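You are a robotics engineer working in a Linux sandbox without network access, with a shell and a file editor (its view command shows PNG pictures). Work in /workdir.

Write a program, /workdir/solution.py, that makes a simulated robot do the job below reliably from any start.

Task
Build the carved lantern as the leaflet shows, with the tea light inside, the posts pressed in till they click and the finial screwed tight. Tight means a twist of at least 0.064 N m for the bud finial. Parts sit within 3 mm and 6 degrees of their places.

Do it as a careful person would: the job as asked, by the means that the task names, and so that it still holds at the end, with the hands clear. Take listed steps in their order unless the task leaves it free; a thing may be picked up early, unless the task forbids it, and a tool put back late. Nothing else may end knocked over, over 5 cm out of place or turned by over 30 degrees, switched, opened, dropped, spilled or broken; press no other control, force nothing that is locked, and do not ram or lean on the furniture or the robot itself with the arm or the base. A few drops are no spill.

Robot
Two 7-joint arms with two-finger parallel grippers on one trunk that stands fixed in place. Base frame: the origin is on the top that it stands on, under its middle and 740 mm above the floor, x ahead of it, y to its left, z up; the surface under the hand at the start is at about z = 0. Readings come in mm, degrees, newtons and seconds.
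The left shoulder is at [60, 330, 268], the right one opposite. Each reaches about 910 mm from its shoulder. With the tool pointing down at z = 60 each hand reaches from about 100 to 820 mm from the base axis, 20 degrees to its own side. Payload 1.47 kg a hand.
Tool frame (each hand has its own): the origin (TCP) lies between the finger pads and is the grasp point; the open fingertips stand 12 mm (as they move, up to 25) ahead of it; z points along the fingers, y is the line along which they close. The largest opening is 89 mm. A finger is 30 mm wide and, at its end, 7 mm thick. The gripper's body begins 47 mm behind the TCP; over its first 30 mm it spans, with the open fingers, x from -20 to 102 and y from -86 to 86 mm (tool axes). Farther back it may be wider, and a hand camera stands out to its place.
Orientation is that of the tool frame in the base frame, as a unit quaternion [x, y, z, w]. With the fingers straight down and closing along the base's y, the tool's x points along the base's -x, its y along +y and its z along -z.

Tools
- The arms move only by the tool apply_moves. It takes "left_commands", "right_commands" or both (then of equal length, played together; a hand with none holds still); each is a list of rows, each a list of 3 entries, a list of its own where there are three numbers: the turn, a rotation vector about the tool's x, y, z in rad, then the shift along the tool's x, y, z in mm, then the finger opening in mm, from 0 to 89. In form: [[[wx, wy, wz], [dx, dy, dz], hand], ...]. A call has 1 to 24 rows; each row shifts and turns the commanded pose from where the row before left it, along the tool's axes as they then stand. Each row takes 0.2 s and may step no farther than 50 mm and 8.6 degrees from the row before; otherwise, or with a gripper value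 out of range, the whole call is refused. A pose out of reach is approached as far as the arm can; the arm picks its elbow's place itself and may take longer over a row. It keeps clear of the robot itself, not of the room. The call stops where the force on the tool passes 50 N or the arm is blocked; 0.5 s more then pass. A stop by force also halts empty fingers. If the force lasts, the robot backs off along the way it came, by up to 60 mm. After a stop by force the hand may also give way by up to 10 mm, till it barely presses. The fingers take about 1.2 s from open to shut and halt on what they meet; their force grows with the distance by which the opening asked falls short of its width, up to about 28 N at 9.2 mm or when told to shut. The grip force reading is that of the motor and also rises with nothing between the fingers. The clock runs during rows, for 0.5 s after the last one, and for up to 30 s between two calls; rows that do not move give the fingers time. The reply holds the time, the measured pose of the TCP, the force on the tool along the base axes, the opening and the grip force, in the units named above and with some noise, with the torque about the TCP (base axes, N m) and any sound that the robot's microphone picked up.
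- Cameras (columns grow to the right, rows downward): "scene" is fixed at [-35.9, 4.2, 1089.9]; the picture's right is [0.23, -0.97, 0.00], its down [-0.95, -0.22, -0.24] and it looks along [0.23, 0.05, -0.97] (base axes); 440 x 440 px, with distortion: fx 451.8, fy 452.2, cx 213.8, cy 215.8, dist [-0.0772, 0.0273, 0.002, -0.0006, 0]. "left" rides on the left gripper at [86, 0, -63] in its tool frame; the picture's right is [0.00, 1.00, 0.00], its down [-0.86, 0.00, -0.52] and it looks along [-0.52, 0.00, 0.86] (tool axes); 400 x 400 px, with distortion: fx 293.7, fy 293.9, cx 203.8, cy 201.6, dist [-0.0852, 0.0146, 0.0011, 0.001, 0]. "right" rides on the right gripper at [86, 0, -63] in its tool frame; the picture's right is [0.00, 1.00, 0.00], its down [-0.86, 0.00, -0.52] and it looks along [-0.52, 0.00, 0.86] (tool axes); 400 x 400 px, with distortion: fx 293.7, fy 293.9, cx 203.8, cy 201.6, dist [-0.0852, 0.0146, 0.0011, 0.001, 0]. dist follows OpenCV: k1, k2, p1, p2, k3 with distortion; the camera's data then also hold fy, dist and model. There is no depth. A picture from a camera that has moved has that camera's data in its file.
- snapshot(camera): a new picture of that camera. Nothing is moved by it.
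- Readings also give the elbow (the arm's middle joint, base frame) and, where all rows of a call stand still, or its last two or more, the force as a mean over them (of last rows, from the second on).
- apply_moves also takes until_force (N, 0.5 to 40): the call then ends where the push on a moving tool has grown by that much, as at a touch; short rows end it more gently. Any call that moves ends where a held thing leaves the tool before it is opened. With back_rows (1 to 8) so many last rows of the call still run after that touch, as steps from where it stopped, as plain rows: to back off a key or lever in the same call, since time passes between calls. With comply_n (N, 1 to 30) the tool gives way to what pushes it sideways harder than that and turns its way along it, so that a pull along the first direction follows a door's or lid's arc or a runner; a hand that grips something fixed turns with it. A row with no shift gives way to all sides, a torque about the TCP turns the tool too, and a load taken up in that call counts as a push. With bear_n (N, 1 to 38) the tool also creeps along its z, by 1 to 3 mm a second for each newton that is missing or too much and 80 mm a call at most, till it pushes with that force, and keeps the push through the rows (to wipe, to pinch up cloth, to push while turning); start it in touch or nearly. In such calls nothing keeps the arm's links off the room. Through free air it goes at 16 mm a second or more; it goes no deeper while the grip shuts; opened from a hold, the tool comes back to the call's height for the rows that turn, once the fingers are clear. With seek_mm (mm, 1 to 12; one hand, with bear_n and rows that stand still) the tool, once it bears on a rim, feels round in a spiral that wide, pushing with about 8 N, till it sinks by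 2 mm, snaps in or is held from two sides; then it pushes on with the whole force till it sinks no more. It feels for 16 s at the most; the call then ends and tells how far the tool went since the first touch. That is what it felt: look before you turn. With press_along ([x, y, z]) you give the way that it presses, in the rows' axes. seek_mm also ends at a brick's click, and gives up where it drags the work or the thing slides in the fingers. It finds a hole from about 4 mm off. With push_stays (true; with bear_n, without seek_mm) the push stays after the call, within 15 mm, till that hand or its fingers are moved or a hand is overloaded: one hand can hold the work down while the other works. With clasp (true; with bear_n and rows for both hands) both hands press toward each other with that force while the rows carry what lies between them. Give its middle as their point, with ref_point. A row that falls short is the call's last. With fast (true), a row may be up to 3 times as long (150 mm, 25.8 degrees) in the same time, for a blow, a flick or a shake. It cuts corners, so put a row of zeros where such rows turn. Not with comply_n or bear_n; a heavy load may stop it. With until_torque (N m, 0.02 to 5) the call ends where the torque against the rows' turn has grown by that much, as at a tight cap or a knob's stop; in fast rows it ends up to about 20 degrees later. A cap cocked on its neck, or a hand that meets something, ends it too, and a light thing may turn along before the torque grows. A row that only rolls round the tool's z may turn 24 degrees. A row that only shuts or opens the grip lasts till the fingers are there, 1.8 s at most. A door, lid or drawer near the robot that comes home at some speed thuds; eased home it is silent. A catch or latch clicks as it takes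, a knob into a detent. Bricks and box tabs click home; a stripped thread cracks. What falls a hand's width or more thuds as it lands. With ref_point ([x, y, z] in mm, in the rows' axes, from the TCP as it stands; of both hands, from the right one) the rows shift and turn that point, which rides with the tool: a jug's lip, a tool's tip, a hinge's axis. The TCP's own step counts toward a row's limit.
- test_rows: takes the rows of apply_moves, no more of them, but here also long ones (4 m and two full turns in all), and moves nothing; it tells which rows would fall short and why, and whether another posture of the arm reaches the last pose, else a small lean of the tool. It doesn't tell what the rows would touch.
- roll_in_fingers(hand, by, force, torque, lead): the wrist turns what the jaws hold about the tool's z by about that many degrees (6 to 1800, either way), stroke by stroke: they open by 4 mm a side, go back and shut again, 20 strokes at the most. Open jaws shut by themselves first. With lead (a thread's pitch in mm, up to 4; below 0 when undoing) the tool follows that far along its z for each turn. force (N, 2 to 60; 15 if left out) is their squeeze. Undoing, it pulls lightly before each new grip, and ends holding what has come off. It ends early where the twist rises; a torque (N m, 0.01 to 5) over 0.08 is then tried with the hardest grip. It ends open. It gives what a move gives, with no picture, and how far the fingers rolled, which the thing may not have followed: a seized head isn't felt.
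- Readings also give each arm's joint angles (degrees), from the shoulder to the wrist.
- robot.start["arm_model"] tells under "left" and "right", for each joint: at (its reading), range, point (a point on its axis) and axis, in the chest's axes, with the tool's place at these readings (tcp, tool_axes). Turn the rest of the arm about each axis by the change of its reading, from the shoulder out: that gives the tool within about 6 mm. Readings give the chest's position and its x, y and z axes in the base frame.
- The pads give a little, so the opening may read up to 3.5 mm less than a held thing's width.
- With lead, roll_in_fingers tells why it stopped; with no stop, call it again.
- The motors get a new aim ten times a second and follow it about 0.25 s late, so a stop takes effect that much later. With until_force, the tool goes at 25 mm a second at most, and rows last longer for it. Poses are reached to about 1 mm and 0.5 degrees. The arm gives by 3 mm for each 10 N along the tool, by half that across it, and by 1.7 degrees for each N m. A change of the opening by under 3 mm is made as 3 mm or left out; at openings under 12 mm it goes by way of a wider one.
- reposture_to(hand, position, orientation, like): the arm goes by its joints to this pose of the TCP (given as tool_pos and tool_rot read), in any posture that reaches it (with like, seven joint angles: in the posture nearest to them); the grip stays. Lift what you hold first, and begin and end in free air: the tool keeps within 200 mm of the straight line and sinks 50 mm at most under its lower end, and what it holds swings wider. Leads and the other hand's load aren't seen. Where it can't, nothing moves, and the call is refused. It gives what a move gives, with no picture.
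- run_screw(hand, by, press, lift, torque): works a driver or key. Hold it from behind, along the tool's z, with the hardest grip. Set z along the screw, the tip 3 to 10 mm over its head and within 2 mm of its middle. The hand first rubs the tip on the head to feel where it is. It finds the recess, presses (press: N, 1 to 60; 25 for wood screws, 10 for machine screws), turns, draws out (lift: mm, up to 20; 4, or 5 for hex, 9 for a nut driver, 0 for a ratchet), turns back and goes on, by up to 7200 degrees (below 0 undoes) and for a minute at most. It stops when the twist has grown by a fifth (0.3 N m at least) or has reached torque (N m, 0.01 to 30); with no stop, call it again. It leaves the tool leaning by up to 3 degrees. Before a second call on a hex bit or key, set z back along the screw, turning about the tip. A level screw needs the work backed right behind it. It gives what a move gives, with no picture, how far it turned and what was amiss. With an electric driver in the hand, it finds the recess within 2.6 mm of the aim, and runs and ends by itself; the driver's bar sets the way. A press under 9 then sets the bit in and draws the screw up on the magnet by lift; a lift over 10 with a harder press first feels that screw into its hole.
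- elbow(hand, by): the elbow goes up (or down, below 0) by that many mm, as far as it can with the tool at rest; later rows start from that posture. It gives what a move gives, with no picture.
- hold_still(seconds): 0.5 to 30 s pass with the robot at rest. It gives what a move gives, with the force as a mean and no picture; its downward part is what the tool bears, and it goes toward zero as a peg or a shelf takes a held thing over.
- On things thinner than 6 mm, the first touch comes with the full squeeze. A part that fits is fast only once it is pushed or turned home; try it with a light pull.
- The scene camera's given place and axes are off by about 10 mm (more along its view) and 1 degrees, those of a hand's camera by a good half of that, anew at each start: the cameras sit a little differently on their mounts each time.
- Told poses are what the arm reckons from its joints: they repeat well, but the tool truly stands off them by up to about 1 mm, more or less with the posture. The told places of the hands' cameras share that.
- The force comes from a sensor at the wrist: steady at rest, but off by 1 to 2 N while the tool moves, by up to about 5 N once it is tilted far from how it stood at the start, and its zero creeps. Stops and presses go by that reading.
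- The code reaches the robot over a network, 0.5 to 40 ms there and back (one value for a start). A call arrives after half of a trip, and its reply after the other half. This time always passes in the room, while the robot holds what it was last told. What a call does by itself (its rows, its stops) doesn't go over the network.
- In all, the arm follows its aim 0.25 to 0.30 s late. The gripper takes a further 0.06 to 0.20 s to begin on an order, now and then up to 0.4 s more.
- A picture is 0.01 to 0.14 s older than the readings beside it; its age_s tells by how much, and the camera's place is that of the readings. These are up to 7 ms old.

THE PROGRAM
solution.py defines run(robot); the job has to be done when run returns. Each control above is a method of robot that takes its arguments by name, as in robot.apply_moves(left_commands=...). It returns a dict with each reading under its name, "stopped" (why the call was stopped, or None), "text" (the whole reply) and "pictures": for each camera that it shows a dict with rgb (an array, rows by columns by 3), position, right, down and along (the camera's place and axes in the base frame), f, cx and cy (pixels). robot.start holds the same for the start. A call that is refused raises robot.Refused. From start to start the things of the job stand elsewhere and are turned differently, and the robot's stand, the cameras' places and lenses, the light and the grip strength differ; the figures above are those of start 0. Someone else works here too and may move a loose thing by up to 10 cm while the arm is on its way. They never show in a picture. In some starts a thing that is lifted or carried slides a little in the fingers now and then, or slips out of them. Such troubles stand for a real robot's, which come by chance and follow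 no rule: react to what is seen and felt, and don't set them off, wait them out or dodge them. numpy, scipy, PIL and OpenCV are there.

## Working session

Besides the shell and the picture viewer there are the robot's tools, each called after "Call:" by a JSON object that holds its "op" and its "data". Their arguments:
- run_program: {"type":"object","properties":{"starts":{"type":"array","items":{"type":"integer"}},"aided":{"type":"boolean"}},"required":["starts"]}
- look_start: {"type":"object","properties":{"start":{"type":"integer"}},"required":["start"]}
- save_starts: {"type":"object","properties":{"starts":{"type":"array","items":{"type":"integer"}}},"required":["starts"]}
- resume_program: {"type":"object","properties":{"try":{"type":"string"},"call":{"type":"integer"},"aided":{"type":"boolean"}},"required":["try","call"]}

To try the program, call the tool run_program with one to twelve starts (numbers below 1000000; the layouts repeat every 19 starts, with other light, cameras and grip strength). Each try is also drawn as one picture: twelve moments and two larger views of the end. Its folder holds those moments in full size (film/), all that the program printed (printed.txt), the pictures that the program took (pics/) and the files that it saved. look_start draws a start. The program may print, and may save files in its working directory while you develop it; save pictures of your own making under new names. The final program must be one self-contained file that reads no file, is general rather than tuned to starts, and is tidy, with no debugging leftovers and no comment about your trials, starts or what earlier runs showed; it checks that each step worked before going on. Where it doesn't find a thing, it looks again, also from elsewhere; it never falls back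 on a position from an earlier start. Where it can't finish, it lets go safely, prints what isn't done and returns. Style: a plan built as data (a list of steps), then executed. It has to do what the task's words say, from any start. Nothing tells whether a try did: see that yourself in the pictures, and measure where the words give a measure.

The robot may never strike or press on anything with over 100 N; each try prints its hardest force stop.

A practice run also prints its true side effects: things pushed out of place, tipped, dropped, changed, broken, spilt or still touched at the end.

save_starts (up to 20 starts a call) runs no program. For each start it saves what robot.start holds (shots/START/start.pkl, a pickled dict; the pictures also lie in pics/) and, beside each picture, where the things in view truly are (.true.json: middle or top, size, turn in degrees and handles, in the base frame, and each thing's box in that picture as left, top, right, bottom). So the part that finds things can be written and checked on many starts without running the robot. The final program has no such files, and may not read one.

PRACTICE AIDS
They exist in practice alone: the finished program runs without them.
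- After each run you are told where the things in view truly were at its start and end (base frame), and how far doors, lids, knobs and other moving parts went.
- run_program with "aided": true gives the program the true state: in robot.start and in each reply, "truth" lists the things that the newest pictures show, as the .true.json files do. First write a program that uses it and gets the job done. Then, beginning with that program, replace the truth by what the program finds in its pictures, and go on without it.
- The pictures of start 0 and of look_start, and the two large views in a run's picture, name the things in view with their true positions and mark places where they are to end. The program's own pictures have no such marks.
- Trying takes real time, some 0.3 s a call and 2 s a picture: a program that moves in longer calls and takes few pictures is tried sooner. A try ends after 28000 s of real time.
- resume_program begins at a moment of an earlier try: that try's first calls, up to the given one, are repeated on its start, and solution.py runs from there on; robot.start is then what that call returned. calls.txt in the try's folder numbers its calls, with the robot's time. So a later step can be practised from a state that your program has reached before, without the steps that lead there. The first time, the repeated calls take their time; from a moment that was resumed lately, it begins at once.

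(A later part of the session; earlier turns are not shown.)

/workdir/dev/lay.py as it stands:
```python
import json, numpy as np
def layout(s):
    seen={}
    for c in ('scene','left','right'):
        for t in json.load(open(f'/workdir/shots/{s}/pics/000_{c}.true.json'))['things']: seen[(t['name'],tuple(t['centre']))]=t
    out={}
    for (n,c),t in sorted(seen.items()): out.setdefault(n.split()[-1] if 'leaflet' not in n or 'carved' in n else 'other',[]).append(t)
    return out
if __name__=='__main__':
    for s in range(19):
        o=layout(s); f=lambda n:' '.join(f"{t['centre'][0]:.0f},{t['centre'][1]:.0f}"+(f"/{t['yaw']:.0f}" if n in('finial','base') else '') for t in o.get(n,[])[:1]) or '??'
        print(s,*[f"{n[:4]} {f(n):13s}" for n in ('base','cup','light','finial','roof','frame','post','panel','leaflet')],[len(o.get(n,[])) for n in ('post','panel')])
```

```bash
cd /workdir; cat src/i_job.py; cat dev/full.py dev/rec.py dev/build.py dev/x11.py
```

```text
# ---------------------------------------------------------------- the job

def from_above(point, yaws, opening, width, back, pitches=(0, -15, 15)):
    """Grips of a standing part, with the lowest corner of the fingertips at about the point."""
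    return [Grip(pose(point) @ tool_at((0, 0, abs(pitch) / 5), yaw, pitch) @ at(z=-fingertip(width)), opening, width, back)
            for yaw in yaws for pitch in pitches]


def from_side(z, radius, opening, width, pitches):
    """Grips of a part that lies with its axis at the height radius, as deep as the table allows."""
    grips = []
    for pitch in (*pitches, *(-pitch for pitch in pitches)):
        slant = math.radians(90 - abs(pitch))
        depth = min(11.0, (radius - 1.5 - 15 * abs(math.sin(slant))) / math.cos(slant))
        grips.append(Grip(tool_at((0, 0, z), 0, pitch) @ at(z=depth - fingertip(width)), opening, width, 55))
    return grips


def askew(z, width):
    """Rough grips for cramped places: the hand is turned against the lying part."""
    return [Grip(tool_at((0, 0, z), 0, side) @ at(yaw=yaw) @ pitched(pitch) @ at(z=8.5 - fingertip(width)),
                 width + 24, width, 55, True)
            for side in (90, -90) for yaw in (-35, 35) for pitch in (-15, 0, 15)]


def all_round(seat):
    return [at(yaw=yaw) @ seat for yaw in (0, 90, 180, 270)]


CUP_FITTING = Fitting(from_above((0, 0, 8), [0], 65, 47, 55), [], [at(z=20)], Entry(6, 2.5, (4, 8), 0))
LIGHT_FITTING = Fitting(from_above((0, 0, 11.6), [0], 55, 38, 60), [], [at(z=30)], Entry(8, 2.5, (4, 8), 0))
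POST_FITTING = Fitting(from_above((0, 0, 81), [0], 42, 22, 65) + from_side(98, 11, 42, 22, (45, 60)),
                       from_side(70, 11, 42, 22, (90,)),
                       all_round(at(PITCH, PITCH, BASE_TOP - TENON)), Entry(16, 10, (6,), 0))
PANEL_FITTING = Fitting(from_above((0, 0, 67), [90], 26, 6, 58), [],
                        all_round(at(PITCH, 0, BASE_TOP)), Entry(109, 103, (5, 12), 0))
FRAME_FITTING = Fitting(from_above((0, 46.25, 2.5), [0, 180], 58, 29.5, 60), [], [at(z=134)], Entry(11, 4.5, (8, 15), 60))
ROOF_FITTING = Fitting(from_above((0, 0, 46.7), [45], 55, 23.5, 60), [], [at(z=140.5)], Entry(7.5, 2.5, (8, 15), 70))
FINIAL_FITTING = Fitting(from_above((0, 0, 9), [0], 55, 29, 60, [0]),
                         from_side(22, 14.5, 42, 29, (60, 75, 90, 105, 120)) + from_side(22, 7, 42, 29, [90])
                         + askew(22, 33),
                         [at(z=NECK_TOP)], Entry(12, 8.3, (3,), 0))
THREAD_PITCH = 1.0
SNUG, TIGHT = 0.07, 0.1         # N m; the second has a margin over the 0.064 N m that count as tight


class Job(Handling):
    """The steps of building the lantern."""

    def bring(self, parts, fitting, support):
        """Take one of the parts and lower it into a free seat. Returns the hand, the seat and the height left."""
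        before = support[0].pose
        move = self.fetch([part for part in parts if part.seat is None], fitting,
                          self.vacant([before @ seat for seat in fitting.seats]))
        seat = inv(before) @ move.goal
        return move.hand, seat, self.offer(move.hand, support, seat, fitting.entry)

    def join(self, part, seat):
        part.seat, part.pose = seat, self.base.pose @ seat
        self.lantern.append(part)

    def fit(self, parts, fitting, allowance=SEATED):
        """Put one of the parts in its place on the lantern, and see that it stands no higher than allowed."""
        hand, seat, _ = self.bring(parts, fitting, self.lantern)
        part = hand.load
        self.let_go(hand, hand.hold.width + 16)
        part.pose = self.base.pose @ seat
        hand.line(hand.aim @ at(z=-hand.hold.back), 15)
        left = self.rise(hand, part)
        print("RISE", part.name, left)  # dev
        if left == math.inf:
            raise Moved(part)
        if left > allowance:
            part.pose = at(z=left) @ part.pose
            raise Failed(f"the {part.name} is not seated")
        self.join(part, seat)

    def feel(self, part, top):
        """Touch the top of a fitted part with the shut fingertips. Returns how far it stands above its seat."""
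        hand, level = self.busy, part.pose[2, 3] + top + fingertip(0)
        hand.grip(0)
        hand.line(tool_at((*part.pose[:2, 3], level + 16), twist_and_swing(hand.aim)[0]))
        if not hand.lower(22, 3):
            hand.line(hand.lifted(25))
            raise Moved(part)
        print("touch", hand.tool[2, 3] - level)  # dev
        return hand.tool[2, 3] - level

    def click(self):
        """Press the newest post home."""
        hand = self.busy
        for force in (26, 32, 38):
            self.feel(self.lantern[-1], POST_LENGTH)
            hand.lower(16, force, 1.0)
            hand.line(hand.lifted(25), 8)
            if "snap" in hand.heard or "click" in hand.heard:
                return
        raise Failed("the post did not click")

    def ready_finial(self):
        """Stand the finial up before the growing lantern hems it in, if there is room for that by now."""
        if self.finial.pose is None or lean_of(self.finial.pose) > 45:
            seat = self.base.pose @ ROOF_FITTING.seats[0] @ FINIAL_FITTING.seats[0]
            with contextlib.suppress(NoWay):
                self.fetch([self.finial], FINIAL_FITTING, [seat], ready_only=True)
        if self.busy.load:
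            raise Failed("there is no place to set the finial down")

    def straddle(self):
        """Bring the open fingers down round the finial on its stud."""
        hand, spot = self.busy, carry(self.finial.pose, (0, 0, 35))
        goal, hand.opening = tool_at(spot, hand.outward(spot)), 44
        self.travel(hand, at(z=55) @ goal)
        self.sight(hand, hand.look(), [part for part in self.lantern if part is not self.finial], 6)
        self.finial.pose = self.base.pose @ self.finial.seat
        goal = placed(goal, carry(self.finial.pose, (0, 0, 35)))
        if hand.ease(goal, 4):
            hand.line(at(z=55) @ goal)
            raise Moved(self.finial)

    def screw_on(self):
        """Put the finial on the roof's stud and turn it down until the twist rises."""
        finial = self.finial
        if finial.seat is None:
            hand, seat, left = self.bring([finial], FINIAL_FITTING, [self.roof])
            if left > FINIAL_FITTING.entry.inside:
                raise Failed("the finial is not on the stud")
            seat, self.base.pose = self.roof.seat @ seat, self.roof.pose @ inv(self.roof.seat)
            self.join(finial, seat)
            hand.load = None
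        else:
            self.straddle()
        hand = self.busy
        for _ in range(4):
            reply = hand.call("roll_in_fingers", hand=hand.side, by=1080, lead=THREAD_PITCH, torque=SNUG)
            hand.aim, hand.opening = hand.tool, 44
            level = max(hand.tool[2, 3], finial.pose[2, 3] + 33)
            hand.line(tool_at((*finial.pose[:2, 3], level), twist_and_swing(hand.aim)[0]))
            if reply["stopped"]:
                break
        hand.line(hand.lifted(55), 15)
        left = self.feel(finial, FINIAL_LENGTH)
        hand.line(hand.lifted(25), 8)
        if left > SEATED:
            raise Failed("the finial is not screwed down")

    def tighten(self):
        """Twist the finial a degree at a time until the wrist shows that it is tight."""
        hand = self.busy
        self.straddle()
        zero = hand.twist()
        hand.grip(0)
        for _ in range(40):
            hand.play([hand.aim @ at(yaw=1.0)])
            twist = hand.twist() - zero
            if twist >= TIGHT:
                break
        hand.grip(44)
        drift = hand.twist() - zero
        print("twist", twist, drift)  # dev
        hand.line(hand.lifted(55), 15)
        if twist - max(drift, 0) < (TIGHT + SNUG) / 2:
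            raise Failed("the finial is not tight")

    # ------------------------------------------------------------ setbacks

    def recover(self, trouble):
        """Find out how things stand after a step has failed."""
        hand, thing = self.busy, self.busy.load
        if isinstance(trouble, (Short, Blocked)):
            self.tried[hand.side] += 8 * self.tried[hand.side][-1:]
        if isinstance(trouble, Slipped):
            hand.load = None
            hand.look()  # dev
            self.locate(thing, hand.tool[:2, 3])
        if isinstance(trouble, Moved):
            if trouble.thing.seat is not None:
                self.locate_lantern()
            elif not trouble.thing.racked and trouble.thing not in self.racks:
                self.locate(trouble.thing, trouble.thing.pose[:2, 3])

    def withdraw(self):
        """Put down what a hand still holds, and take both hands out of the way."""
        hand, thing = self.busy, self.busy.load
        with contextlib.suppress(Failed, hand.robot.Refused):
            if thing and not hand.empty:
                places = self.stops(thing, thing.rests)
                self.set_down(hand, self.plan([thing], Fitting([hand.hold], [], [], None), places).goal)
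        with contextlib.suppress(Failed, hand.robot.Refused):
            if hand.load and not hand.empty:
                hand.lower(HIGH, 3, 15)
                self.let_go(hand, hand.hold.opening)
        hand.load = None
        for hand in sorted(self.hands, key=lambda h: h is not self.busy):
            with contextlib.suppress(Failed, hand.robot.Refused):
                self.park(hand)


# ---------------------------------------------------------------- the plan

Step = namedtuple("Step", "text action arguments")
ATTEMPTS = 8


def make_plan(job):
    ordinals = "first", "second", "third", "fourth"
    plan = [Step("look over the table", job.survey, ()),
            Step("put the cup in the base", job.fit, ([job.cup], CUP_FITTING)),
            Step("put the tea light in the cup", job.fit, ([job.light], LIGHT_FITTING))]
    for nth in ordinals:
        plan += [Step("get the finial ready", job.ready_finial, ()),
                 Step(f"put the {nth} post in the base", job.fit, (job.posts, POST_FITTING, POST_FITTING.entry.inside)),
                 Step(f"press the {nth} post till it clicks", job.click, ())]
    plan += [Step(f"slide the {nth} panel into its grooves", job.fit, (job.panels, PANEL_FITTING, SEATED + 0.6)) for nth in ordinals]
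    return plan + [Step("put the top frame on the posts", job.fit, ([job.frame], FRAME_FITTING)),
                   Step("put the roof on the frame", job.fit, ([job.roof], ROOF_FITTING)),
                   Step("screw the finial on", job.screw_on, ()),
                   Step("twist the finial tight", job.tighten, ())]


def carry_out(job, step):
    job.tried.clear()
    for attempt in range(1, ATTEMPTS + 1):
        try:
            return step.action(*step.arguments)
        except Failed as trouble:
            if attempt == ATTEMPTS:
                raise
            print(f"Trying again to {step.text}: {trouble}.")
            with contextlib.suppress(Failed):
                job.recover(trouble)


def run(robot):
    job = Job(robot)
    plan = make_plan(job)
    for number, step in enumerate(plan):
        try:
            carry_out(job, step)
        except (Failed, robot.Refused) as trouble:
            print(f"Stopped: {trouble}. Not done: {'; '.join(left.text for left in plan[number:])}.")
            break
    else:
        print("The lantern is built.")
    job.withdraw()
import sys as _sys, time as _time, traceback as _tb
RESUME=None
#RESUME
def run(robot):
    robot=Recorder(robot); job=Job(robot); L,R=job.hands; robot.hands={'left':L,'right':R}
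    plan=make_plan(job); first=0; out=_sys.stdout; _sys.stdout=robot._log; t0=_time.time()
    def say(*a): print(*a,file=out); print(*a)
    if RESUME: load_state(robot,job,*RESUME[:2]); first=RESUME[2]
    rec=job.recover
    def recover(trouble):
        say(f'! c{robot._n} {robot.tag}: {trouble}'); rec(trouble)
    job.recover=recover
    try:
        for n,step in list(enumerate(plan))[first:]:
            robot.tag=f's{n} '+step.text[:22]; print('=====',n,step.text)
            carry_out(job,step)
            job.busy.play([job.busy.aim]); save_state(robot,job,f'next {n+1}')
        say('BUILT',robot._n,'calls',round(_time.time()-t0),'s')
    except (Failed,robot.Refused) as e: say(f'STOPPED c{robot._n} {robot.tag}: {e}')
    except Exception: say(_tb.format_exc()[-900:])
    try: job.withdraw()
    finally: _sys.stdout=out; robot._log.flush()

# ---- development recorder
import pickle as _pickle
np.set_printoptions(precision=2, suppress=True, linewidth=220)
class Recorder:
    def __init__(s, robot):
        s._r=robot; s.start=robot.start; s.Refused=robot.Refused; s._last=dict(robot.start); s._n=0; s._k=0; s._f=open('shots.pk','wb'); s._log=open('log.txt','w'); s.tag=''; s.hands={}
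    def __getattr__(s, name):
        fn=getattr(s._r,name)
        def call(**kw):
            s._n+=1
            r=fn(**kw)
            if name=='snapshot':
                c=kw['camera']; p=dict(r['pictures'][c]); p['cam']=c; p['name']=f"c{s._n} {s.tag}"; p['truth']=r.get('truth'); p['call']=s._n
                for h in ('left','right'):
                    for k in ('tool_pos','tool_rot','gripper_width'): p[h+'_'+k]=s._last[h+'_'+k]
                if c in s.hands: p['mount']=s.hands[c].mount
                _pickle.dump(p,s._f); s._f.flush(); print(s._n,'snap',c,'#',s._k,file=s._log); s._k+=1
            elif name=='test_rows': print(s._n,'test',r['text'][:200],file=s._log)
            else:
                s._last.update(r); h=kw.get('hand') or ('left' if 'left_commands' in kw else 'right' if 'right_commands' in kw else getattr(s,'_h','left')); s._h=h
                T=pose(r[h+'_tool_pos'],Rotation.from_quat(r[h+'_tool_rot']).as_rotvec(degrees=True)); y,sw=twist_and_swing(T)
                ex=[l[:160] if not l.startswith('stopped in row') or 'as much as was asked' not in l else 'TOUCH' for l in r['text'].split('\n') if not l.startswith(('left_','right_','chest','time','truth','left joints','right joints'))]
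                o={k:v for k,v in kw.items() if 'commands' not in k and k!='hand'}
                s.line=f"{s._n} t{r['time']} {name[:5]} {h[0]} {T[:3,3]} y{y:.1f} {sw[:2]} F{r[h+'_ft_force']} T{r[h+'_ft_torque']} w{r[h+'_gripper_width']} g{r[h+'_grasp_force']} J{np.round(r[h+'_joint angles']).astype(int)} el{r[h+'_elbow'][2]:.0f} {o or ''} {ex or ''}"
                print(s.line,file=s._log); s._log.flush()
            return r
        return call

def _grips():
    return [g for k,v in sorted(globals().items()) if k.endswith('_FITTING') for g in v.grips+v.spare]
def _state(b):
    return dict(busy=b.hands.index(b.busy),things={k:(t.pose,t.seat,t.shape if 'rack' in t.name else None) for k,t in enumerate(b.things)},lantern=[b.things.index(t) for t in b.lantern],racked=[t.racked for t in b.things],scenery=b.scenery,spots=b.spots,readings={k:v for k,v in b.hands[0].readings.items() if k not in ('pictures','truth')},
        hands=[dict(mount=h.mount,aim=h.aim,opening=h.opening,held=h.held,heard=h.heard,hold=h.hold and tuple(h.hold),load=h.load and b.things.index(h.load)) for h in b.hands])
def save_state(robot,b,tag):
    st=_state(b); st['things']={k:(p,s,None if sh is None else tuple(sh)) for k,(p,s,sh) in st['things'].items()}
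    _pickle.dump(st,open(f'state_{robot._n}.pk','wb')); print(f'== state {robot._n} {tag}',file=robot._log)
def load_state(robot,b,run,call):
    import glob
    st=_pickle.load(open(glob.glob(f'/workdir/runs/{run}/state_{call}.pk')[0],'rb')); robot._n=call
    b.lantern[:]=[b.things[k] for k in st['lantern']]
    for k,t in enumerate(b.things):
        t.pose,t.seat,sh=st['things'][k]; t.racked=bool(st['racked'][k])
        if sh is not None: t.shape=Shape(*sh)
    for r,z in ((b.post_rack,POST_FOOT),(b.panel_rack,PANEL_FOOT)): b.slots[r]=[at(slot,0,z) for slot in RACK_SLOTS]
    b.scenery=st['scenery']; b.spots=st.get('spots',[]); b.hands[0].readings.update(st['readings']); robot._last.update(st['readings'])
    b.busy=b.hands[st.get('busy',0)]
    for h,d in zip(b.hands,st['hands']):
        h.__dict__.update(d); h.load=d['load'] and b.things[d['load']]
        h.hold=min(_grips(),key=lambda g:np.abs(g.pose-d['hold'][0]).sum()+abs(g.width-d['hold'][2])) if d.get('hold') else None
import sys, glob, re
src=''.join(open(f).read() for f in sorted(glob.glob('/workdir/src/*.py')))
if sys.argv[1]=='final':
    src=''.join(l for l in src.splitlines(True) if not l.rstrip().endswith('# dev')).rstrip()+'\n'
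    src=re.sub(r'\n{4,}','\n\n\n',src)
else:
    src+=open('/workdir/dev/rec.py').read()+open(sys.argv[1]).read()
open('/workdir/solution.py','w').write(src); compile(src,'s','exec'); print(len(src.splitlines()),'lines')
import sys as _sys, traceback as _tb
def run(robot):
    robot=Recorder(robot); job=Job(robot); L,R=job.hands; robot.hands={'left':L,'right':R}
    out=_sys.stdout; _sys.stdout=robot._log
    def say(*a): print(*a,file=out); print(*a)
    rng=np.random.default_rng(int(abs(robot.start['left_tool_pos'][0]*10)))
    try:
        job.survey()
        todo=[([job.cup],CUP_FITTING),([job.light],LIGHT_FITTING),([job.frame],FRAME_FITTING),([job.roof],ROOF_FITTING),(job.posts,POST_FITTING),(job.panels,PANEL_FITTING),(job.posts,POST_FITTING),(job.panels,PANEL_FITTING)]
        for parts,f in todo:
            try:
                robot.tag=parts[0].name
                m=job.fetch([p for p in parts if p.pose is not None and p.seat is None],f,[job.base.pose@s for s in f.seats])
                h=m.hand; t=h.load; dz=rng.uniform(0,140); h.line(h.lifted(dz+0.1)); z0=(h.tool@h.held)[:3,3]
                h.load=None; h.grip(h.width+5); h.call('hold_still',seconds=1.5); h.opening=89; t.seat=np.eye(4)
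                h.line(h.raised(h.aim,HIGH)); robot.tag+=' dropped'
                for tw in (-50,50): job.look_down(h,z0[:2],tw)
                tr=robot._r.snapshot(camera=h.side)['truth']
                c=[q for q in tr if t.name in q['name'] and not (t.rack and abs(q['centre'][2]-(74 if t.name=='post' else 57))<2 and q['tilt']<2)]
                say(t.name,z0.round(),'->',[(q['centre'],q['tilt'],q['foot_top_z']) for q in c])
            except Failed as e: say(parts[0].name,e)
    except Exception: say(_tb.format_exc()[-900:])
    finally: _sys.stdout=out; robot._log.flush()
```

```bash
cd /workdir; python3 dev/build.py dev/full.py; python3 dev/lay.py | head -60
```

```text
1800 lines
0 base 181,128/-74   cup 329,161       ligh 365,75        fini 364,318/167   roof 222,464       fram 302,-229      post 181,260       pane 181,-40       leaf 531,106       [4, 4]
1 base 247,23/31     cup 388,67        ligh 119,-81       fini 528,303/155   roof 302,308       fram 217,-318      post 231,160       pane 231,-140      leaf 551,33        [4, 4]
2 base 272,55/-81    cup 423,84        ligh ??            fini 409,375/-63   roof 225,281       fram 269,-311      post 231,160       pane 231,-140      leaf 583,20        [4, 4]
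3 base 277,125/-109  cup 422,120       ligh 494,148       fini 442,479/-77   roof 296,413       fram 429,-179      post 281,260       pane 281,-40       leaf 633,120       [4, 4]
4 base 309,-1/-74    cup 357,315       ligh 438,-24       fini 437,109/61    roof 217,291       fram 362,-316      post 231,160       pane 231,-140      leaf 585,-62       [4, 4]
5 base 228,-28/10    cup 453,-9        ligh 180,-179      fini 361,-66/-17   roof 362,250       fram 221,-362      post 281,110       pane 281,-190      leaf 614,-19       [4, 4]
6 base 272,19/-125   cup 416,43        ligh 451,-68       fini 119,94/137    roof 254,347       fram 432,-294      post 231,160       pane 231,-140      leaf 583,20        [4, 4]
7 base 244,18/-91    cup 411,61        ligh 433,-9        fini 434,254/-38   roof 278,316       fram 272,-317      post 231,160       pane 231,-140      leaf 583,20        [4, 4]
8 base 239,-116/148  cup 426,95        ligh 340,-456      fini 431,217/12    roof 249,174       fram 198,-440      post 281,10        pane 281,-290      leaf 633,-130      [4, 4]
9 base 294,63/-89    cup 130,-80       ligh 406,49        fini 166,2/95      roof 345,331       fram 372,-333      post 231,160       pane 231,-140      leaf 573,-37       [4, 4]
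10 base 228,-11/65    cup 548,266       ligh 386,-358      fini 448,-83/-20   roof 229,303       fram 196,-359      post 281,110       pane 281,-190      leaf 630,5         [4, 4]
11 base 232,-10/-178  cup 420,-11       ligh 493,92        fini 470,189/28    roof 274,297       fram 383,-449      post 281,110       pane 281,-190      leaf 633,-30       [4, 4]
12 base 248,25/-157   cup 374,225       ligh 165,-151      fini 447,333/59    roof 228,353       fram 429,-302      post 231,160       pane 231,-140      leaf 575,47        [4, 4]
13 base 293,79/92     cup 477,37        ligh 137,84        fini 406,71/-73    roof 254,380       fram 392,-266      post 281,210       pane 281,-90       leaf 632,58        [4, 4]
14 base 290,-15/-118  cup 432,55        ligh 456,-40       fini 444,200/133   roof 248,263       fram 455,-450      post 281,110       pane 281,-190      leaf 633,-30       [4, 4]
15 base 358,86/-97    cup 134,67        ligh 453,-217      fini 201,158/58    roof 245,408       fram 322,-298      post 281,210       pane 281,-90       leaf 626,73        [4, 4]
16 base 265,-226/-107 cup 435,-220      ligh 170,-60       fini 487,99/-167   roof 346,72        fram 138,-488      post 281,-90       pane 281,-390      leaf ??            [4, 4]
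17 base 206,16/46     cup 410,-234      ligh 299,218       fini 534,276/-104  roof 234,344       fram 315,-362      post 231,160       pane 231,-140      leaf 580,-40       [4, 4]
18 base 199,-89/-23   cup 345,-54       ligh 470,-341      fini 140,167/162   roof 357,190       fram 265,-406      post 281,60        pane 281,-240      leaf 621,-117      [4, 4]
```

Call:
{"op": "run_program", "data": {"starts": [38,39,42,24,25,45,27,29,30,31,47,54], "aided": true}}

```text
start 38: the program ran to its end; ended at 1231 s after 669 calls; force stops 0; side effects: none; picture: runs/029_start38/film.png
truly, at the start (base frame, mm): lantern base middle [181.0, 128.0, 13.0], turned -74.0 degrees; brass candle cup middle [329.0, 161.0, 9.0], turned 103.0 degrees; battery tea light middle [365.0, 75.0, 19.0], turned 83.0 degrees; pierced panel middle [181.0, -40.0, 57.0], turned -90.0 degrees; pierced panel middle [233.0, -40.0, 57.0], turned -90.0 degrees; pierced panel middle [285.0, -40.0, 57.0], turned -90.0 degrees; pierced panel middle [337.0, -40.0, 57.0], turned -90.0 degrees; top frame middle [302.0, -229.0, 7.0], turned 38.0 degrees; lantern roof middle [222.0, 464.0, 39.0], turned -112.0 degrees; grooved post middle [181.0, 260.0, 74.0], turned -90.0 degrees; grooved post middle [233.0, 260.0, 74.0], turned -90.0 degrees; grooved post middle [285.0, 260.0, 74.0], turned -90.0 degrees; grooved post middle [337.0, 260.0, 74.0], turned -90.0 degrees; bud finial middle [364.0, 318.0, 15.0], turned 167.0 degrees; carved lantern leaflet middle [531.0, 106.0, 133.0], turned -89.0 degrees; round petal middle [369.0, 588.0, 10.0], turned 89.0 degrees
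truly, at the end (base frame, mm): lantern base middle [181.0, 128.0, 13.0], turned -74.0 degrees; lantern roof middle [181.0, 128.0, 179.0], turned -166.0 degrees; grooved post middle [124.0, 160.0, 78.0], turned -75.0 degrees; grooved post middle [149.0, 72.0, 78.0], turned 106.0 degrees; bud finial middle [181.0, 128.0, 229.0], turned -114.0 degrees; chest piece middle [-65.0, -792.0, 12.0], turned -82.0 degrees; hip piece middle [-58.0, -672.0, 12.0], turned -96.0 degrees; upper tail piece middle [-63.0, -560.0, 12.0], turned -85.0 degrees
! c239 s4 put the first post in : the left arm has met something
! c241 s4 put the first post in : the left arm has met something
BUILT 660 calls 1602 s

start 39: the program ran to its end; ended at 1157 s after 634 calls; force stops 0; side effects: none; picture: runs/029_start39/film.png
truly, at the start (base frame, mm): lantern base middle [247.0, 23.0, 13.0], turned 31.0 degrees; brass candle cup middle [388.0, 67.0, 9.0], turned 71.0 degrees; battery tea light middle [119.0, -81.0, 19.0], turned 2.0 degrees; pierced panel middle [231.0, -140.0, 57.0], turned -90.0 degrees; pierced panel middle [283.0, -140.0, 57.0], turned -90.0 degrees; pierced panel middle [335.0, -140.0, 57.0], turned -90.0 degrees; pierced panel middle [387.0, -140.0, 57.0], turned -90.0 degrees; top frame middle [217.0, -318.0, 7.0], turned -165.0 degrees; lantern roof middle [302.0, 308.0, 39.0], turned -92.0 degrees; grooved post middle [231.0, 160.0, 74.0], turned -90.0 degrees; grooved post middle [283.0, 160.0, 74.0], turned -90.0 degrees; grooved post middle [335.0, 160.0, 74.0], turned -90.0 degrees; grooved post middle [387.0, 160.0, 74.0], turned -90.0 degrees; bud finial middle [528.0, 303.0, 15.0], turned 155.0 degrees; carved lantern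 leaflet middle [551.0, 33.0, 133.0], turned -93.0 degrees; round petal middle [419.0, 488.0, 10.0], turned 89.0 degrees
truly, at the end (base frame, mm): lantern base middle [247.0, 22.0, 13.0], turned 31.0 degrees; pierced panel middle [207.0, -2.0, 79.0], turned -60.0 degrees; lantern roof middle [247.0, 22.0, 179.0], turned -61.0 degrees; grooved post middle [184.0, 39.0, 78.0], turned -149.0 degrees; grooved post middle [231.0, -41.0, 78.0], turned -149.0 degrees; bud finial middle [247.0, 22.0, 229.0], turned -109.0 degrees; hip piece middle [-8.0, -772.0, 12.0], turned -96.0 degrees; upper tail piece middle [-13.0, -660.0, 12.0], turned -85.0 degrees; chest piece middle [-15.0, -892.0, 12.0], turned -82.0 degrees
! c266 s3 get the finial ready: the left hand does not get to where it is needed
BUILT 625 calls 1570 s

start 42: the program ran to its end; ended at 1085 s after 614 calls; force stops 0; side effects: none; picture: runs/029_start42/film.png
truly, at the start (base frame, mm): lantern base middle [309.0, -1.0, 13.0], turned -74.0 degrees; brass candle cup middle [357.0, 315.0, 9.0], turned -135.0 degrees; battery tea light middle [438.0, -24.0, 19.0], turned -123.0 degrees; pierced panel middle [231.0, -140.0, 57.0], turned -90.0 degrees; pierced panel middle [283.0, -140.0, 57.0], turned -90.0 degrees; pierced panel middle [335.0, -140.0, 57.0], turned -90.0 degrees; pierced panel middle [387.0, -140.0, 57.0], turned -90.0 degrees; top frame middle [362.0, -316.0, 7.0], turned -122.0 degrees; lantern roof middle [217.0, 291.0, 39.0], turned -100.0 degrees; grooved post middle [231.0, 160.0, 74.0], turned -90.0 degrees; grooved post middle [283.0, 160.0, 74.0], turned -90.0 degrees; grooved post middle [335.0, 160.0, 74.0], turned -90.0 degrees; grooved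 post middle [387.0, 160.0, 74.0], turned -90.0 degrees; bud finial middle [437.0, 109.0, 15.0], turned 62.0 degrees; carved lantern leaflet middle [585.0, -62.0, 133.0], turned -90.0 degrees; round petal middle [419.0, 488.0, 10.0], turned 89.0 degrees
truly, at the end (base frame, mm): lantern base middle [310.0, 0.0, 13.0], turned -76.0 degrees; pierced panel middle [266.0, -12.0, 79.0], turned 104.0 degrees; lantern roof middle [311.0, 0.0, 179.0], turned -78.0 degrees; grooved post middle [277.0, -56.0, 78.0], turned -166.0 degrees; grooved post middle [255.0, 33.0, 78.0], turned -166.0 degrees; bud finial middle [311.0, 0.0, 229.0], turned 23.0 degrees; hip piece middle [-8.0, -772.0, 12.0], turned -96.0 degrees; upper tail piece middle [-13.0, -660.0, 12.0], turned -85.0 degrees; chest piece middle [-15.0, -892.0, 12.0], turned -82.0 degrees
! c487 s19 put the top frame on t: the top frame is not where it was
BUILT 605 calls 1510 s

start 24: the program ran to its end; ended at 1039 s after 579 calls; force stops 0; side effects: none; picture: runs/029_start24/film.png
truly, at the start (base frame, mm): lantern base middle [228.0, -28.0, 13.0], turned 10.0 degrees; brass candle cup middle [453.0, -9.0, 9.0], turned 43.0 degrees; battery tea light middle [180.0, -179.0, 19.0], turned -76.0 degrees; pierced panel middle [281.0, -190.0, 57.0], turned -90.0 degrees; pierced panel middle [333.0, -190.0, 57.0], turned -90.0 degrees; pierced panel middle [385.0, -190.0, 57.0], turned -90.0 degrees; pierced panel middle [437.0, -190.0, 57.0], turned -90.0 degrees; top frame middle [221.0, -362.0, 7.0], turned -114.0 degrees; lantern roof middle [362.0, 250.0, 39.0], turned 63.0 degrees; grooved post middle [281.0, 110.0, 74.0], turned -90.0 degrees; grooved post middle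 [333.0, 110.0, 74.0], turned -90.0 degrees; grooved post middle [385.0, 110.0, 74.0], turned -90.0 degrees; grooved post middle [437.0, 110.0, 74.0], turned -90.0 degrees; bud finial middle [361.0, -66.0, 15.0], turned -17.0 degrees; carved lantern leaflet middle [614.0, -19.0, 133.0], turned -89.0 degrees; round petal middle [404.0, 438.0, 10.0], turned -89.0 degrees
truly, at the end (base frame, mm): lantern base middle [228.0, -29.0, 13.0], turned 10.0 degrees; pierced panel middle [235.0, -74.0, 79.0], turned 10.0 degrees; pierced panel middle [182.0, -38.0, 79.0], turned -80.0 degrees; lantern roof middle [228.0, -29.0, 179.0], turned 8.0 degrees; grooved post middle [175.0, 9.0, 78.0], turned -170.0 degrees; grooved post middle [190.0, -82.0, 78.0], turned -170.0 degrees; grooved post middle [281.0, -67.0, 78.0], turned -170.0 degrees; bud finial middle [228.0, -29.0, 229.0], turned 107.0 degrees
BUILT 570 calls 1459 s

start 25: the program ran to its end; ended at 752 s after 493 calls; force stops 0; side effects: none; picture: runs/029_start25/film.png
truly, at the start (base frame, mm): lantern base middle [272.0, 19.0, 13.0], turned -125.0 degrees; brass candle cup middle [416.0, 43.0, 9.0], turned 78.0 degrees; battery tea light middle [451.0, -68.0, 19.0], turned -179.0 degrees; pierced panel middle [231.0, -140.0, 57.0], turned -90.0 degrees; pierced panel middle [283.0, -140.0, 57.0], turned -90.0 degrees; pierced panel middle [335.0, -140.0, 57.0], turned -90.0 degrees; pierced panel middle [387.0, -140.0, 57.0], turned -90.0 degrees; top frame middle [432.0, -294.0, 7.0], turned -85.0 degrees; lantern roof middle [254.0, 347.0, 39.0], turned 53.0 degrees; grooved post middle [231.0, 160.0, 74.0], turned -90.0 degrees; grooved post middle [283.0, 160.0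, 74.0], turned -90.0 degrees; grooved post middle [335.0, 160.0, 74.0], turned -90.0 degrees; grooved post middle [387.0, 160.0, 74.0], turned -90.0 degrees; bud finial middle [119.0, 94.0, 15.0], turned 137.0 degrees; carved lantern leaflet middle [583.0, 20.0, 133.0], turned -90.0 degrees
truly, at the end (base frame, mm): lantern base middle [272.0, 19.0, 13.0], turned -125.0 degrees; brass candle cup middle [272.0, 18.0, 29.0], turned 92.0 degrees; battery tea light middle [272.0, 19.0, 49.0], turned 70.0 degrees; pierced panel middle [298.0, 56.0, 79.0], turned -35.0 degrees; pierced panel middle [245.0, -19.0, 79.0], turned -35.0 degrees; pierced panel middle [309.0, -9.0, 79.0], turned -125.0 degrees; pierced panel middle [234.0, 44.0, 79.0], turned -125.0 degrees; top frame middle [432.0, -294.0, 7.0], turned -85.0 degrees; lantern roof middle [254.0, 347.0, 39.0], turned 53.0 degrees; grooved post middle [283.0, -46.0, 78.0], turned -36.0 degrees; grooved post middle [261.0, 83.0, 78.0], turned -126.0 degrees; grooved post middle [208.0, 8.0, 78.0], turned -126.0 degrees; grooved post middle [336.0, 29.0, 78.0], turned -125.0 degrees; bud finial middle [479.0, -482.0, 23.0], turned 159.0 degrees; hip piece middle [-8.0, -772.0, 12.0], turned -96.0 degrees; upper tail piece middle [-13.0, -660.0, 12.0], turned -85.0 degrees
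! c196 s3 get the finial ready: the finial is not where it was
! c220 s3 get the finial ready: the finial slipped out of the fingers
! c484 s19 put the top frame on t: there is no way to carry the top frame
! c484 s19 put the top frame on t: there is no way to carry the top frame
! c484 s19 put the top frame on t: there is no way to carry the top frame
! c484 s19 put the top frame on t: there is no way to carry the top frame
! c484 s19 put the top frame on t: there is no way to carry the top frame
! c484 s19 put the top frame on t: there is no way to carry the top frame
! c484 s19 put the top frame on t: there is no way to carry the top frame
STOPPED c484 s19 put the top frame on t: there is no way to carry the top frame

start 45: the program ran to its end; ended at 1129 s after 621 calls; force stops 0; side effects: none; picture: runs/029_start45/film.png
truly, at the start (base frame, mm): lantern base middle [244.0, 18.0, 13.0], turned -91.0 degrees; brass candle cup middle [411.0, 61.0, 9.0], turned 94.0 degrees; battery tea light middle [433.0, -9.0, 19.0], turned 100.0 degrees; pierced panel middle [231.0, -140.0, 57.0], turned -90.0 degrees; pierced panel middle [283.0, -140.0, 57.0], turned -90.0 degrees; pierced panel middle [335.0, -140.0, 57.0], turned -90.0 degrees; pierced panel middle [387.0, -140.0, 57.0], turned -90.0 degrees; top frame middle [272.0, -317.0, 7.0], turned 17.0 degrees; lantern roof middle [277.0, 316.0, 39.0], turned 139.0 degrees; grooved post middle [231.0, 160.0, 74.0], turned -90.0 degrees; grooved post middle [283.0, 160.0, 74.0], turned -90.0 degrees; grooved post middle [335.0, 160.0, 74.0], turned -90.0 degrees; grooved post middle [387.0, 160.0, 74.0], turned -90.0 degrees; bud finial middle [433.0, 254.0, 15.0], turned -38.0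 degrees; carved lantern leaflet middle [583.0, 20.0, 133.0], turned -90.0 degrees; round petal middle [419.0, 488.0, 10.0], turned 89.0 degrees
truly, at the end (base frame, mm): lantern base middle [246.0, 17.0, 13.0], turned -92.0 degrees; brass candle cup middle [247.0, 17.0, 29.0], turned 77.0 degrees; battery tea light middle [246.0, 16.0, 49.0], turned 98.0 degrees; pierced panel middle [292.0, 14.0, 79.0], turned -92.0 degrees; pierced panel middle [247.0, 62.0, 79.0], turned -2.0 degrees; pierced panel middle [200.0, 18.0, 79.0], turned -92.0 degrees; pierced panel middle [245.0, -29.0, 79.0], turned 178.0 degrees; lantern roof middle [246.0, 17.0, 179.0], turned 86.0 degrees; grooved post middle [290.0, -31.0, 78.0], turned -92.0 degrees; grooved post middle [293.0, 61.0, 78.0], turned -92.0 degrees; grooved post middle [201.0, 64.0, 78.0], turned 178.0 degrees; grooved post middle [198.0, -28.0, 78.0], turned 178.0 degrees; bud finial middle [246.0, 17.0, 229.0], turned 170.0 degrees; hip piece middle [-8.0, -772.0, 12.0], turned -96.0 degrees; upper tail piece middle [-13.0, -660.0, 12.0], turned -85.0 degrees; chest piece middle [-15.0, -892.0, 12.0], turned -82.0 degrees
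BUILT 612 calls 1516 s

start 27: the program ran to its end; ended at 1036 s after 580 calls; force stops 0; side effects: none; picture: runs/029_start27/film.png
truly, at the start (base frame, mm): lantern base middle [239.0, -116.0, 13.0], turned 148.0 degrees; brass candle cup middle [426.0, 95.0, 9.0], turned 119.0 degrees; battery tea light middle [340.0, -456.0, 19.0], turned -144.0 degrees; pierced panel middle [281.0, -290.0, 57.0], turned -90.0 degrees; pierced panel middle [333.0, -290.0, 57.0], turned -90.0 degrees; pierced panel middle [385.0, -290.0, 57.0], turned -90.0 degrees; pierced panel middle [437.0, -290.0, 57.0], turned -90.0 degrees; top frame middle [198.0, -440.0, 7.0], turned -26.0 degrees; lantern roof middle [249.0, 174.0, 39.0], turned -74.0 degrees; grooved post middle [281.0, 10.0, 74.0], turned -90.0 degrees; grooved post middle [333.0, 10.0, 74.0], turned -90.0 degrees; grooved post middle [385.0, 10.0, 74.0], turned -90.0 degrees; grooved post middle [437.0, 10.0, 74.0], turned -90.0 degrees; bud finial middle [431.0, 217.0, 15.0], turned 12.0 degrees; carved lantern leaflet middle [633.0, -130.0, 133.0], turned -90.0 degrees
truly, at the end (base frame, mm): lantern base middle [239.0, -116.0, 13.0], turned 148.0 degrees; pierced panel middle [200.0, -92.0, 79.0], turned -122.0 degrees; lantern roof middle [240.0, -115.0, 179.0], turned -124.0 degrees; grooved post middle [225.0, -52.0, 78.0], turned -32.0 degrees; grooved post middle [176.0, -130.0, 78.0], turned -32.0 degrees; bud finial middle [240.0, -115.0, 229.0], turned 114.0 degrees
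BUILT 571 calls 1475 s

start 29: the program ran to its end; ended at 1153 s after 709 calls; force stops 0; side effects: none; picture: runs/029_start29/film.png
truly, at the start (base frame, mm): lantern base middle [228.0, -11.0, 13.0], turned 65.0 degrees; brass candle cup middle [548.0, 266.0, 9.0], turned -142.0 degrees; battery tea light middle [386.0, -358.0, 19.0], turned 150.0 degrees; pierced panel middle [281.0, -190.0, 57.0], turned -90.0 degrees; pierced panel middle [333.0, -190.0, 57.0], turned -90.0 degrees; pierced panel middle [385.0, -190.0, 57.0], turned -90.0 degrees; pierced panel middle [437.0, -190.0, 57.0], turned -90.0 degrees; top frame middle [196.0, -359.0, 7.0], turned -11.0 degrees; lantern roof middle [229.0, 303.0, 39.0], turned -122.0 degrees; grooved post middle [281.0, 110.0, 74.0], turned -90.0 degrees; grooved post middle [333.0, 110.0, 74.0], turned -90.0 degrees; grooved post middle [385.0, 110.0, 74.0], turned -90.0 degrees; grooved post middle [437.0, 110.0, 74.0], turned -90.0 degrees; bud finial middle [448.0, -83.0, 15.0], turned -20.0 degrees; carved lantern leaflet middle [630.0, 5.0, 133.0], turned -89.0 degrees; round petal middle [404.0, 438.0, 10.0], turned -89.0 degrees
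truly, at the end (base frame, mm): lantern base middle [229.0, -12.0, 13.0], turned 65.0 degrees; pierced panel middle [187.0, 8.0, 79.0], turned -115.0 degrees; pierced panel middle [248.0, 30.0, 79.0], turned 155.0 degrees; lantern roof middle [229.0, -11.0, 179.0], turned -115.0 degrees; grooved post middle [207.0, 49.0, 78.0], turned -115.0 degrees; grooved post middle [167.0, -34.0, 78.0], turned 155.0 degrees; bud finial middle [691.0, 254.0, 15.0], turned 64.0 degrees
! c202 s3 get the finial ready: the finial slipped out of the fingers
! c532 s19 put the top frame on t: the top frame slipped out of the fingers
! c592 s19 put the top frame on t: the top frame is not seated
! c620 s20 put the roof on the fr: the roof is not where it was
! c691 s21 screw the finial on: the finial slipped out of the fingers
! c701 s21 screw the finial on: there is no way to carry the finial
! c701 s21 screw the finial on: there is no way to carry the finial
! c701 s21 screw the finial on: there is no way to carry the finial
! c701 s21 screw the finial on: there is no way to carry the finial
! c701 s21 screw the finial on: there is no way to carry the finial
! c701 s21 screw the finial on: there is no way to carry the finial
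STOPPED c701 s21 screw the finial on: there is no way to carry the finial

start 30: the program ran to its end; ended at 1015 s after 583 calls; force stops 0; side effects: none; picture: runs/029_start30/film.png
truly, at the start (base frame, mm): lantern base middle [232.0, -10.0, 13.0], turned -178.0 degrees; brass candle cup middle [420.0, -11.0, 9.0], turned 97.0 degrees; battery tea light middle [493.0, 92.0, 19.0], turned 125.0 degrees; pierced panel middle [281.0, -190.0, 57.0], turned -90.0 degrees; pierced panel middle [333.0, -190.0, 57.0], turned -90.0 degrees; pierced panel middle [385.0, -190.0, 57.0], turned -90.0 degrees; pierced panel middle [437.0, -190.0, 57.0], turned -90.0 degrees; top frame middle [383.0, -449.0, 7.0], turned 129.0 degrees; lantern roof middle [274.0, 297.0, 39.0], turned -61.0 degrees; grooved post middle [281.0, 110.0, 74.0], turned -90.0 degrees; grooved post middle [333.0, 110.0, 74.0], turned -90.0 degrees; grooved post middle [385.0, 110.0, 74.0], turned -90.0 degrees; grooved post middle [437.0, 110.0, 74.0], turned -90.0 degrees; bud finial middle [470.0, 189.0, 15.0], turned 28.0 degrees; carved lantern leaflet middle [633.0, -30.0, 133.0], turned -90.0 degrees
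truly, at the end (base frame, mm): lantern base middle [232.0, -11.0, 13.0], turned -178.0 degrees; brass candle cup middle [232.0, -11.0, 29.0], turned 84.0 degrees; battery tea light middle [232.0, -11.0, 49.0], turned -127.0 degrees; pierced panel middle [235.0, -57.0, 79.0], turned -178.0 degrees; pierced panel middle [186.0, -13.0, 79.0], turned -88.0 degrees; pierced panel middle [278.0, -9.0, 79.0], turned -87.0 degrees; pierced panel middle [230.0, 35.0, 79.0], turned -177.0 degrees; lantern roof middle [232.0, -11.0, 179.0], turned -89.0 degrees; grooved post middle [184.0, 33.0, 78.0], turned -178.0 degrees; grooved post middle [276.0, 37.0, 78.0], turned -88.0 degrees; grooved post middle [188.0, -59.0, 78.0], turned -178.0 degrees; grooved post middle [280.0, -55.0, 78.0], turned -177.0 degrees
BUILT 574 calls 1516 s

start 31: the program ran to its end; ended at 744 s after 485 calls; force stops 0; side effects: none; picture: runs/029_start31/film.png
truly, at the start (base frame, mm): lantern base middle [248.0, 25.0, 13.0], turned -157.0 degrees; brass candle cup middle [374.0, 225.0, 9.0], turned 157.0 degrees; pierced panel middle [231.0, -140.0, 57.0], turned -90.0 degrees; pierced panel middle [283.0, -140.0, 57.0], turned -90.0 degrees; pierced panel middle [335.0, -140.0, 57.0], turned -90.0 degrees; pierced panel middle [387.0, -140.0, 57.0], turned -90.0 degrees; top frame middle [429.0, -302.0, 7.0], turned 44.0 degrees; lantern roof middle [228.0, 353.0, 39.0], turned 179.0 degrees; grooved post middle [231.0, 160.0, 74.0], turned -90.0 degrees; grooved post middle [283.0, 160.0, 74.0], turned -90.0 degrees; grooved post middle [335.0, 160.0, 74.0], turned -90.0 degrees; grooved post middle [387.0, 160.0, 74.0], turned -90.0 degrees; bud finial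 middle [447.0, 333.0, 15.0], turned 59.0 degrees; carved lantern leaflet middle [575.0, 47.0, 133.0], turned -92.0 degrees; round petal middle [419.0, 488.0, 10.0], turned 89.0 degrees; round petal middle [354.0, 488.0, 10.0], turned -89.0 degrees
truly, at the end (base frame, mm): lantern base middle [249.0, 26.0, 13.0], turned -156.0 degrees; brass candle cup middle [249.0, 25.0, 29.0], turned 32.0 degrees; battery tea light middle [247.0, 25.0, 49.0], turned -120.0 degrees; pierced panel middle [291.0, 45.0, 79.0], turned -66.0 degrees; pierced panel middle [269.0, -16.0, 130.0], turned -156.0 degrees; pierced panel middle [261.0, 6.0, 61.0], turned 27.0 degrees; pierced panel middle [207.0, 6.0, 79.0], turned -66.0 degrees; top frame middle [429.0, -302.0, 7.0], turned 44.0 degrees; lantern roof middle [228.0, 353.0, 39.0], turned 179.0 degrees; grooved post middle [272.0, 86.0, 78.0], turned -66.0 degrees; grooved post middle [310.0, 2.0, 78.0], turned -66.0 degrees; grooved post middle [188.0, 49.0, 78.0], turned -156.0 degrees; grooved post middle [226.0, -35.0, 78.0], turned -156.0 degrees; bud finial middle [329.0, -450.0, 23.0], turned 74.0 degrees; hip piece middle [-8.0, -772.0, 12.0], turned -96.0 degrees; upper tail piece middle [-13.0, -660.0, 12.0], turned -85.0 degrees
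! c198 s3 get the finial ready: something is in the way of setting the finial down
! c380 s15 slide the first panel : the panel is not where it was
! c476 s18 slide the fourth panel: there is no way to carry the panel
! c476 s18 slide the fourth panel: there is no way to carry the panel
! c476 s18 slide the fourth panel: there is no way to carry the panel
! c476 s18 slide the fourth panel: there is no way to carry the panel
! c476 s18 slide the fourth panel: there is no way to carry the panel
! c476 s18 slide the fourth panel: there is no way to carry the panel
! c476 s18 slide the fourth panel: there is no way to carry the panel
STOPPED c476 s18 slide the fourth panel: there is no way to carry the panel

start 47: the program ran to its end; ended at 994 s after 556 calls; force stops 0; side effects: none; picture: runs/029_start47/film.png
truly, at the start (base frame, mm): lantern base middle [294.0, 63.0, 13.0], turned -89.0 degrees; brass candle cup middle [130.0, -80.0, 9.0], turned 52.0 degrees; battery tea light middle [406.0, 49.0, 19.0], turned 75.0 degrees; pierced panel middle [231.0, -140.0, 57.0], turned -90.0 degrees; pierced panel middle [283.0, -140.0, 57.0], turned -90.0 degrees; pierced panel middle [335.0, -140.0, 57.0], turned -90.0 degrees; pierced panel middle [387.0, -140.0, 57.0], turned -90.0 degrees; top frame middle [372.0, -333.0, 7.0], turned -131.0 degrees; lantern roof middle [345.0, 331.0, 39.0], turned -47.0 degrees; grooved post middle [231.0, 160.0, 74.0], turned -90.0 degrees; grooved post middle [283.0, 160.0, 74.0], turned -90.0 degrees; grooved post middle [335.0, 160.0, 74.0], turned -90.0 degrees; grooved post middle [387.0, 160.0, 74.0], turned -90.0 degrees; bud finial middle [166.0, 2.0, 15.0], turned 95.0 degrees; carved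 lantern leaflet middle [573.0, -37.0, 133.0], turned -90.0 degrees; round petal middle [419.0, 488.0, 10.0], turned 89.0 degrees
truly, at the end (base frame, mm): lantern base middle [297.0, 62.0, 13.0], turned -91.0 degrees; pierced panel middle [251.0, 64.0, 79.0], turned -91.0 degrees; pierced panel middle [297.0, 109.0, 79.0], turned 179.0 degrees; lantern roof middle [297.0, 63.0, 179.0], turned -93.0 degrees; grooved post middle [250.0, 17.0, 78.0], turned 179.0 degrees; grooved post middle [252.0, 109.0, 78.0], turned 179.0 degrees; grooved post middle [344.0, 108.0, 78.0], turned -91.0 degrees; bud finial middle [297.0, 63.0, 229.0], turned -14.0 degrees; hip piece middle [-8.0, -772.0, 12.0], turned -96.0 degrees; upper tail piece middle [-13.0, -660.0, 12.0], turned -85.0 degrees; chest piece middle [-15.0, -892.0, 12.0], turned -82.0 degrees
BUILT 547 calls 1419 s

start 54: the program ran to its end; ended at 1339 s after 769 calls; force stops 0; side effects: none; picture: runs/029_start54/film.png
truly, at the start (base frame, mm): lantern base middle [265.0, -227.0, 13.0], turned -107.0 degrees; brass candle cup middle [435.0, -220.0, 9.0], turned 153.0 degrees; battery tea light middle [170.0, -61.0, 19.0], turned 132.0 degrees; pierced panel middle [281.0, -390.0, 57.0], turned -90.0 degrees; pierced panel middle [333.0, -390.0, 57.0], turned -90.0 degrees; pierced panel middle [385.0, -390.0, 57.0], turned -90.0 degrees; pierced panel middle [437.0, -390.0, 57.0], turned -90.0 degrees; top frame middle [138.0, -488.0, 7.0], turned -137.0 degrees; lantern roof middle [346.0, 71.0, 39.0], turned -99.0 degrees; grooved post middle [281.0, -90.0, 74.0], turned -90.0 degrees; grooved post middle [333.0, -90.0, 74.0], turned -90.0 degrees; grooved post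 middle [385.0, -90.0, 74.0], turned -90.0 degrees; grooved post middle [437.0, -90.0, 74.0], turned -90.0 degrees; bud finial middle [487.0, 99.0, 15.0], turned -167.0 degrees; carved lantern leaflet middle [626.0, -339.0, 133.0], turned -91.0 degrees; round petal middle [469.0, 238.0, 10.0], turned 89.0 degrees
truly, at the end (base frame, mm): lantern base middle [301.0, -206.0, 13.0], turned -113.0 degrees; battery tea light middle [301.0, -207.0, 49.0], turned 123.0 degrees; pierced panel middle [282.0, -248.0, 79.0], turned -24.0 degrees; pierced panel middle [319.0, -164.0, 79.0], turned -24.0 degrees; pierced panel middle [344.0, -224.0, 79.0], turned 67.0 degrees; top frame middle [301.0, -207.0, 141.0], turned 66.0 degrees; lantern roof middle [301.0, -207.0, 179.0], turned -115.0 degrees; grooved post middle [362.0, -182.0, 78.0], turned -113.0 degrees; grooved post middle [325.0, -267.0, 78.0], turned -24.0 degrees; grooved post middle [277.0, -146.0, 78.0], turned -113.0 degrees; grooved post middle [241.0, -230.0, 78.0], turned -24.0 degrees; bud finial middle [301.0, -207.0, 229.0], turned 72.0 degrees
! c544 s20 put the roof on the fr: the right hand does not get to where it is needed
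! c551 s20 put the roof on the fr: the base is not where it was
! c680 s20 put the roof on the fr: the roof slipped out of the fingers
BUILT 761 calls 1910 s
```

```bash
cd /workdir; cat dev/lg.sh; dev/lg.sh 029 38 228 246 260
```

```text
#!/bin/bash
# lg.sh RUN START FROM TO [width]: log lines between two calls
f=/workdir/runs/$(printf %03d $1)_start$2/log.txt
awk -v a=$3 -v b=$4 '/^[0-9]+ /{n=$1} n>=a && n<=b' $f | sed -E "s/ T\[[^]]*\]//; s/ +/ /g; s/\[ /[/g; s/ ?\]/]/g; s/ apply//; s/hand out of reach, approached as far as the arm can/OOR/; s/until_force/uf/; s/'position'.*'like'/like/; s/([0-9]\.[0-9][0-9])[0-9]+/\1/g; s/<<run_path[^ ]* object at [^ ]*/LOAD/; s/every row is in reach/ok/; s/^([0-9]+) t[0-9.]+/\1/" | grep -v -E '^ ?(slide|at \[)|^Trying' | cut -c1-${5:-230}dev/lg.sh: line 3: printf: 029: invalid octal number
awk: fatal: cannot open file `/workdir/runs/002_start38/log.txt' for reading: No such file or directory
```

```bash
cd /workdir; dev/lg.sh 029 54 532 552 260; ls runs/029_start54 | head -50
```

```text
calls.txt
film
film.png
log.txt
pics
printed.txt
shots.pk
solution.py
state_113.pk
state_162.pk
state_211.pk
state_231.pk
state_271.pk
state_277.pk
state_278.pk
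state_302.pk
state_308.pk
state_309.pk
state_332.pk
state_338.pk
state_339.pk
state_379.pk
state_385.pk
state_422.pk
state_447.pk
state_472.pk
state_497.pk
state_522.pk
state_710.pk
state_742.pk
state_761.pkdev/lg.sh: line 3: printf: 029: invalid octal number
awk: fatal: cannot open file `/workdir/runs/002_start54/log.txt' for reading: No such file or directory
```

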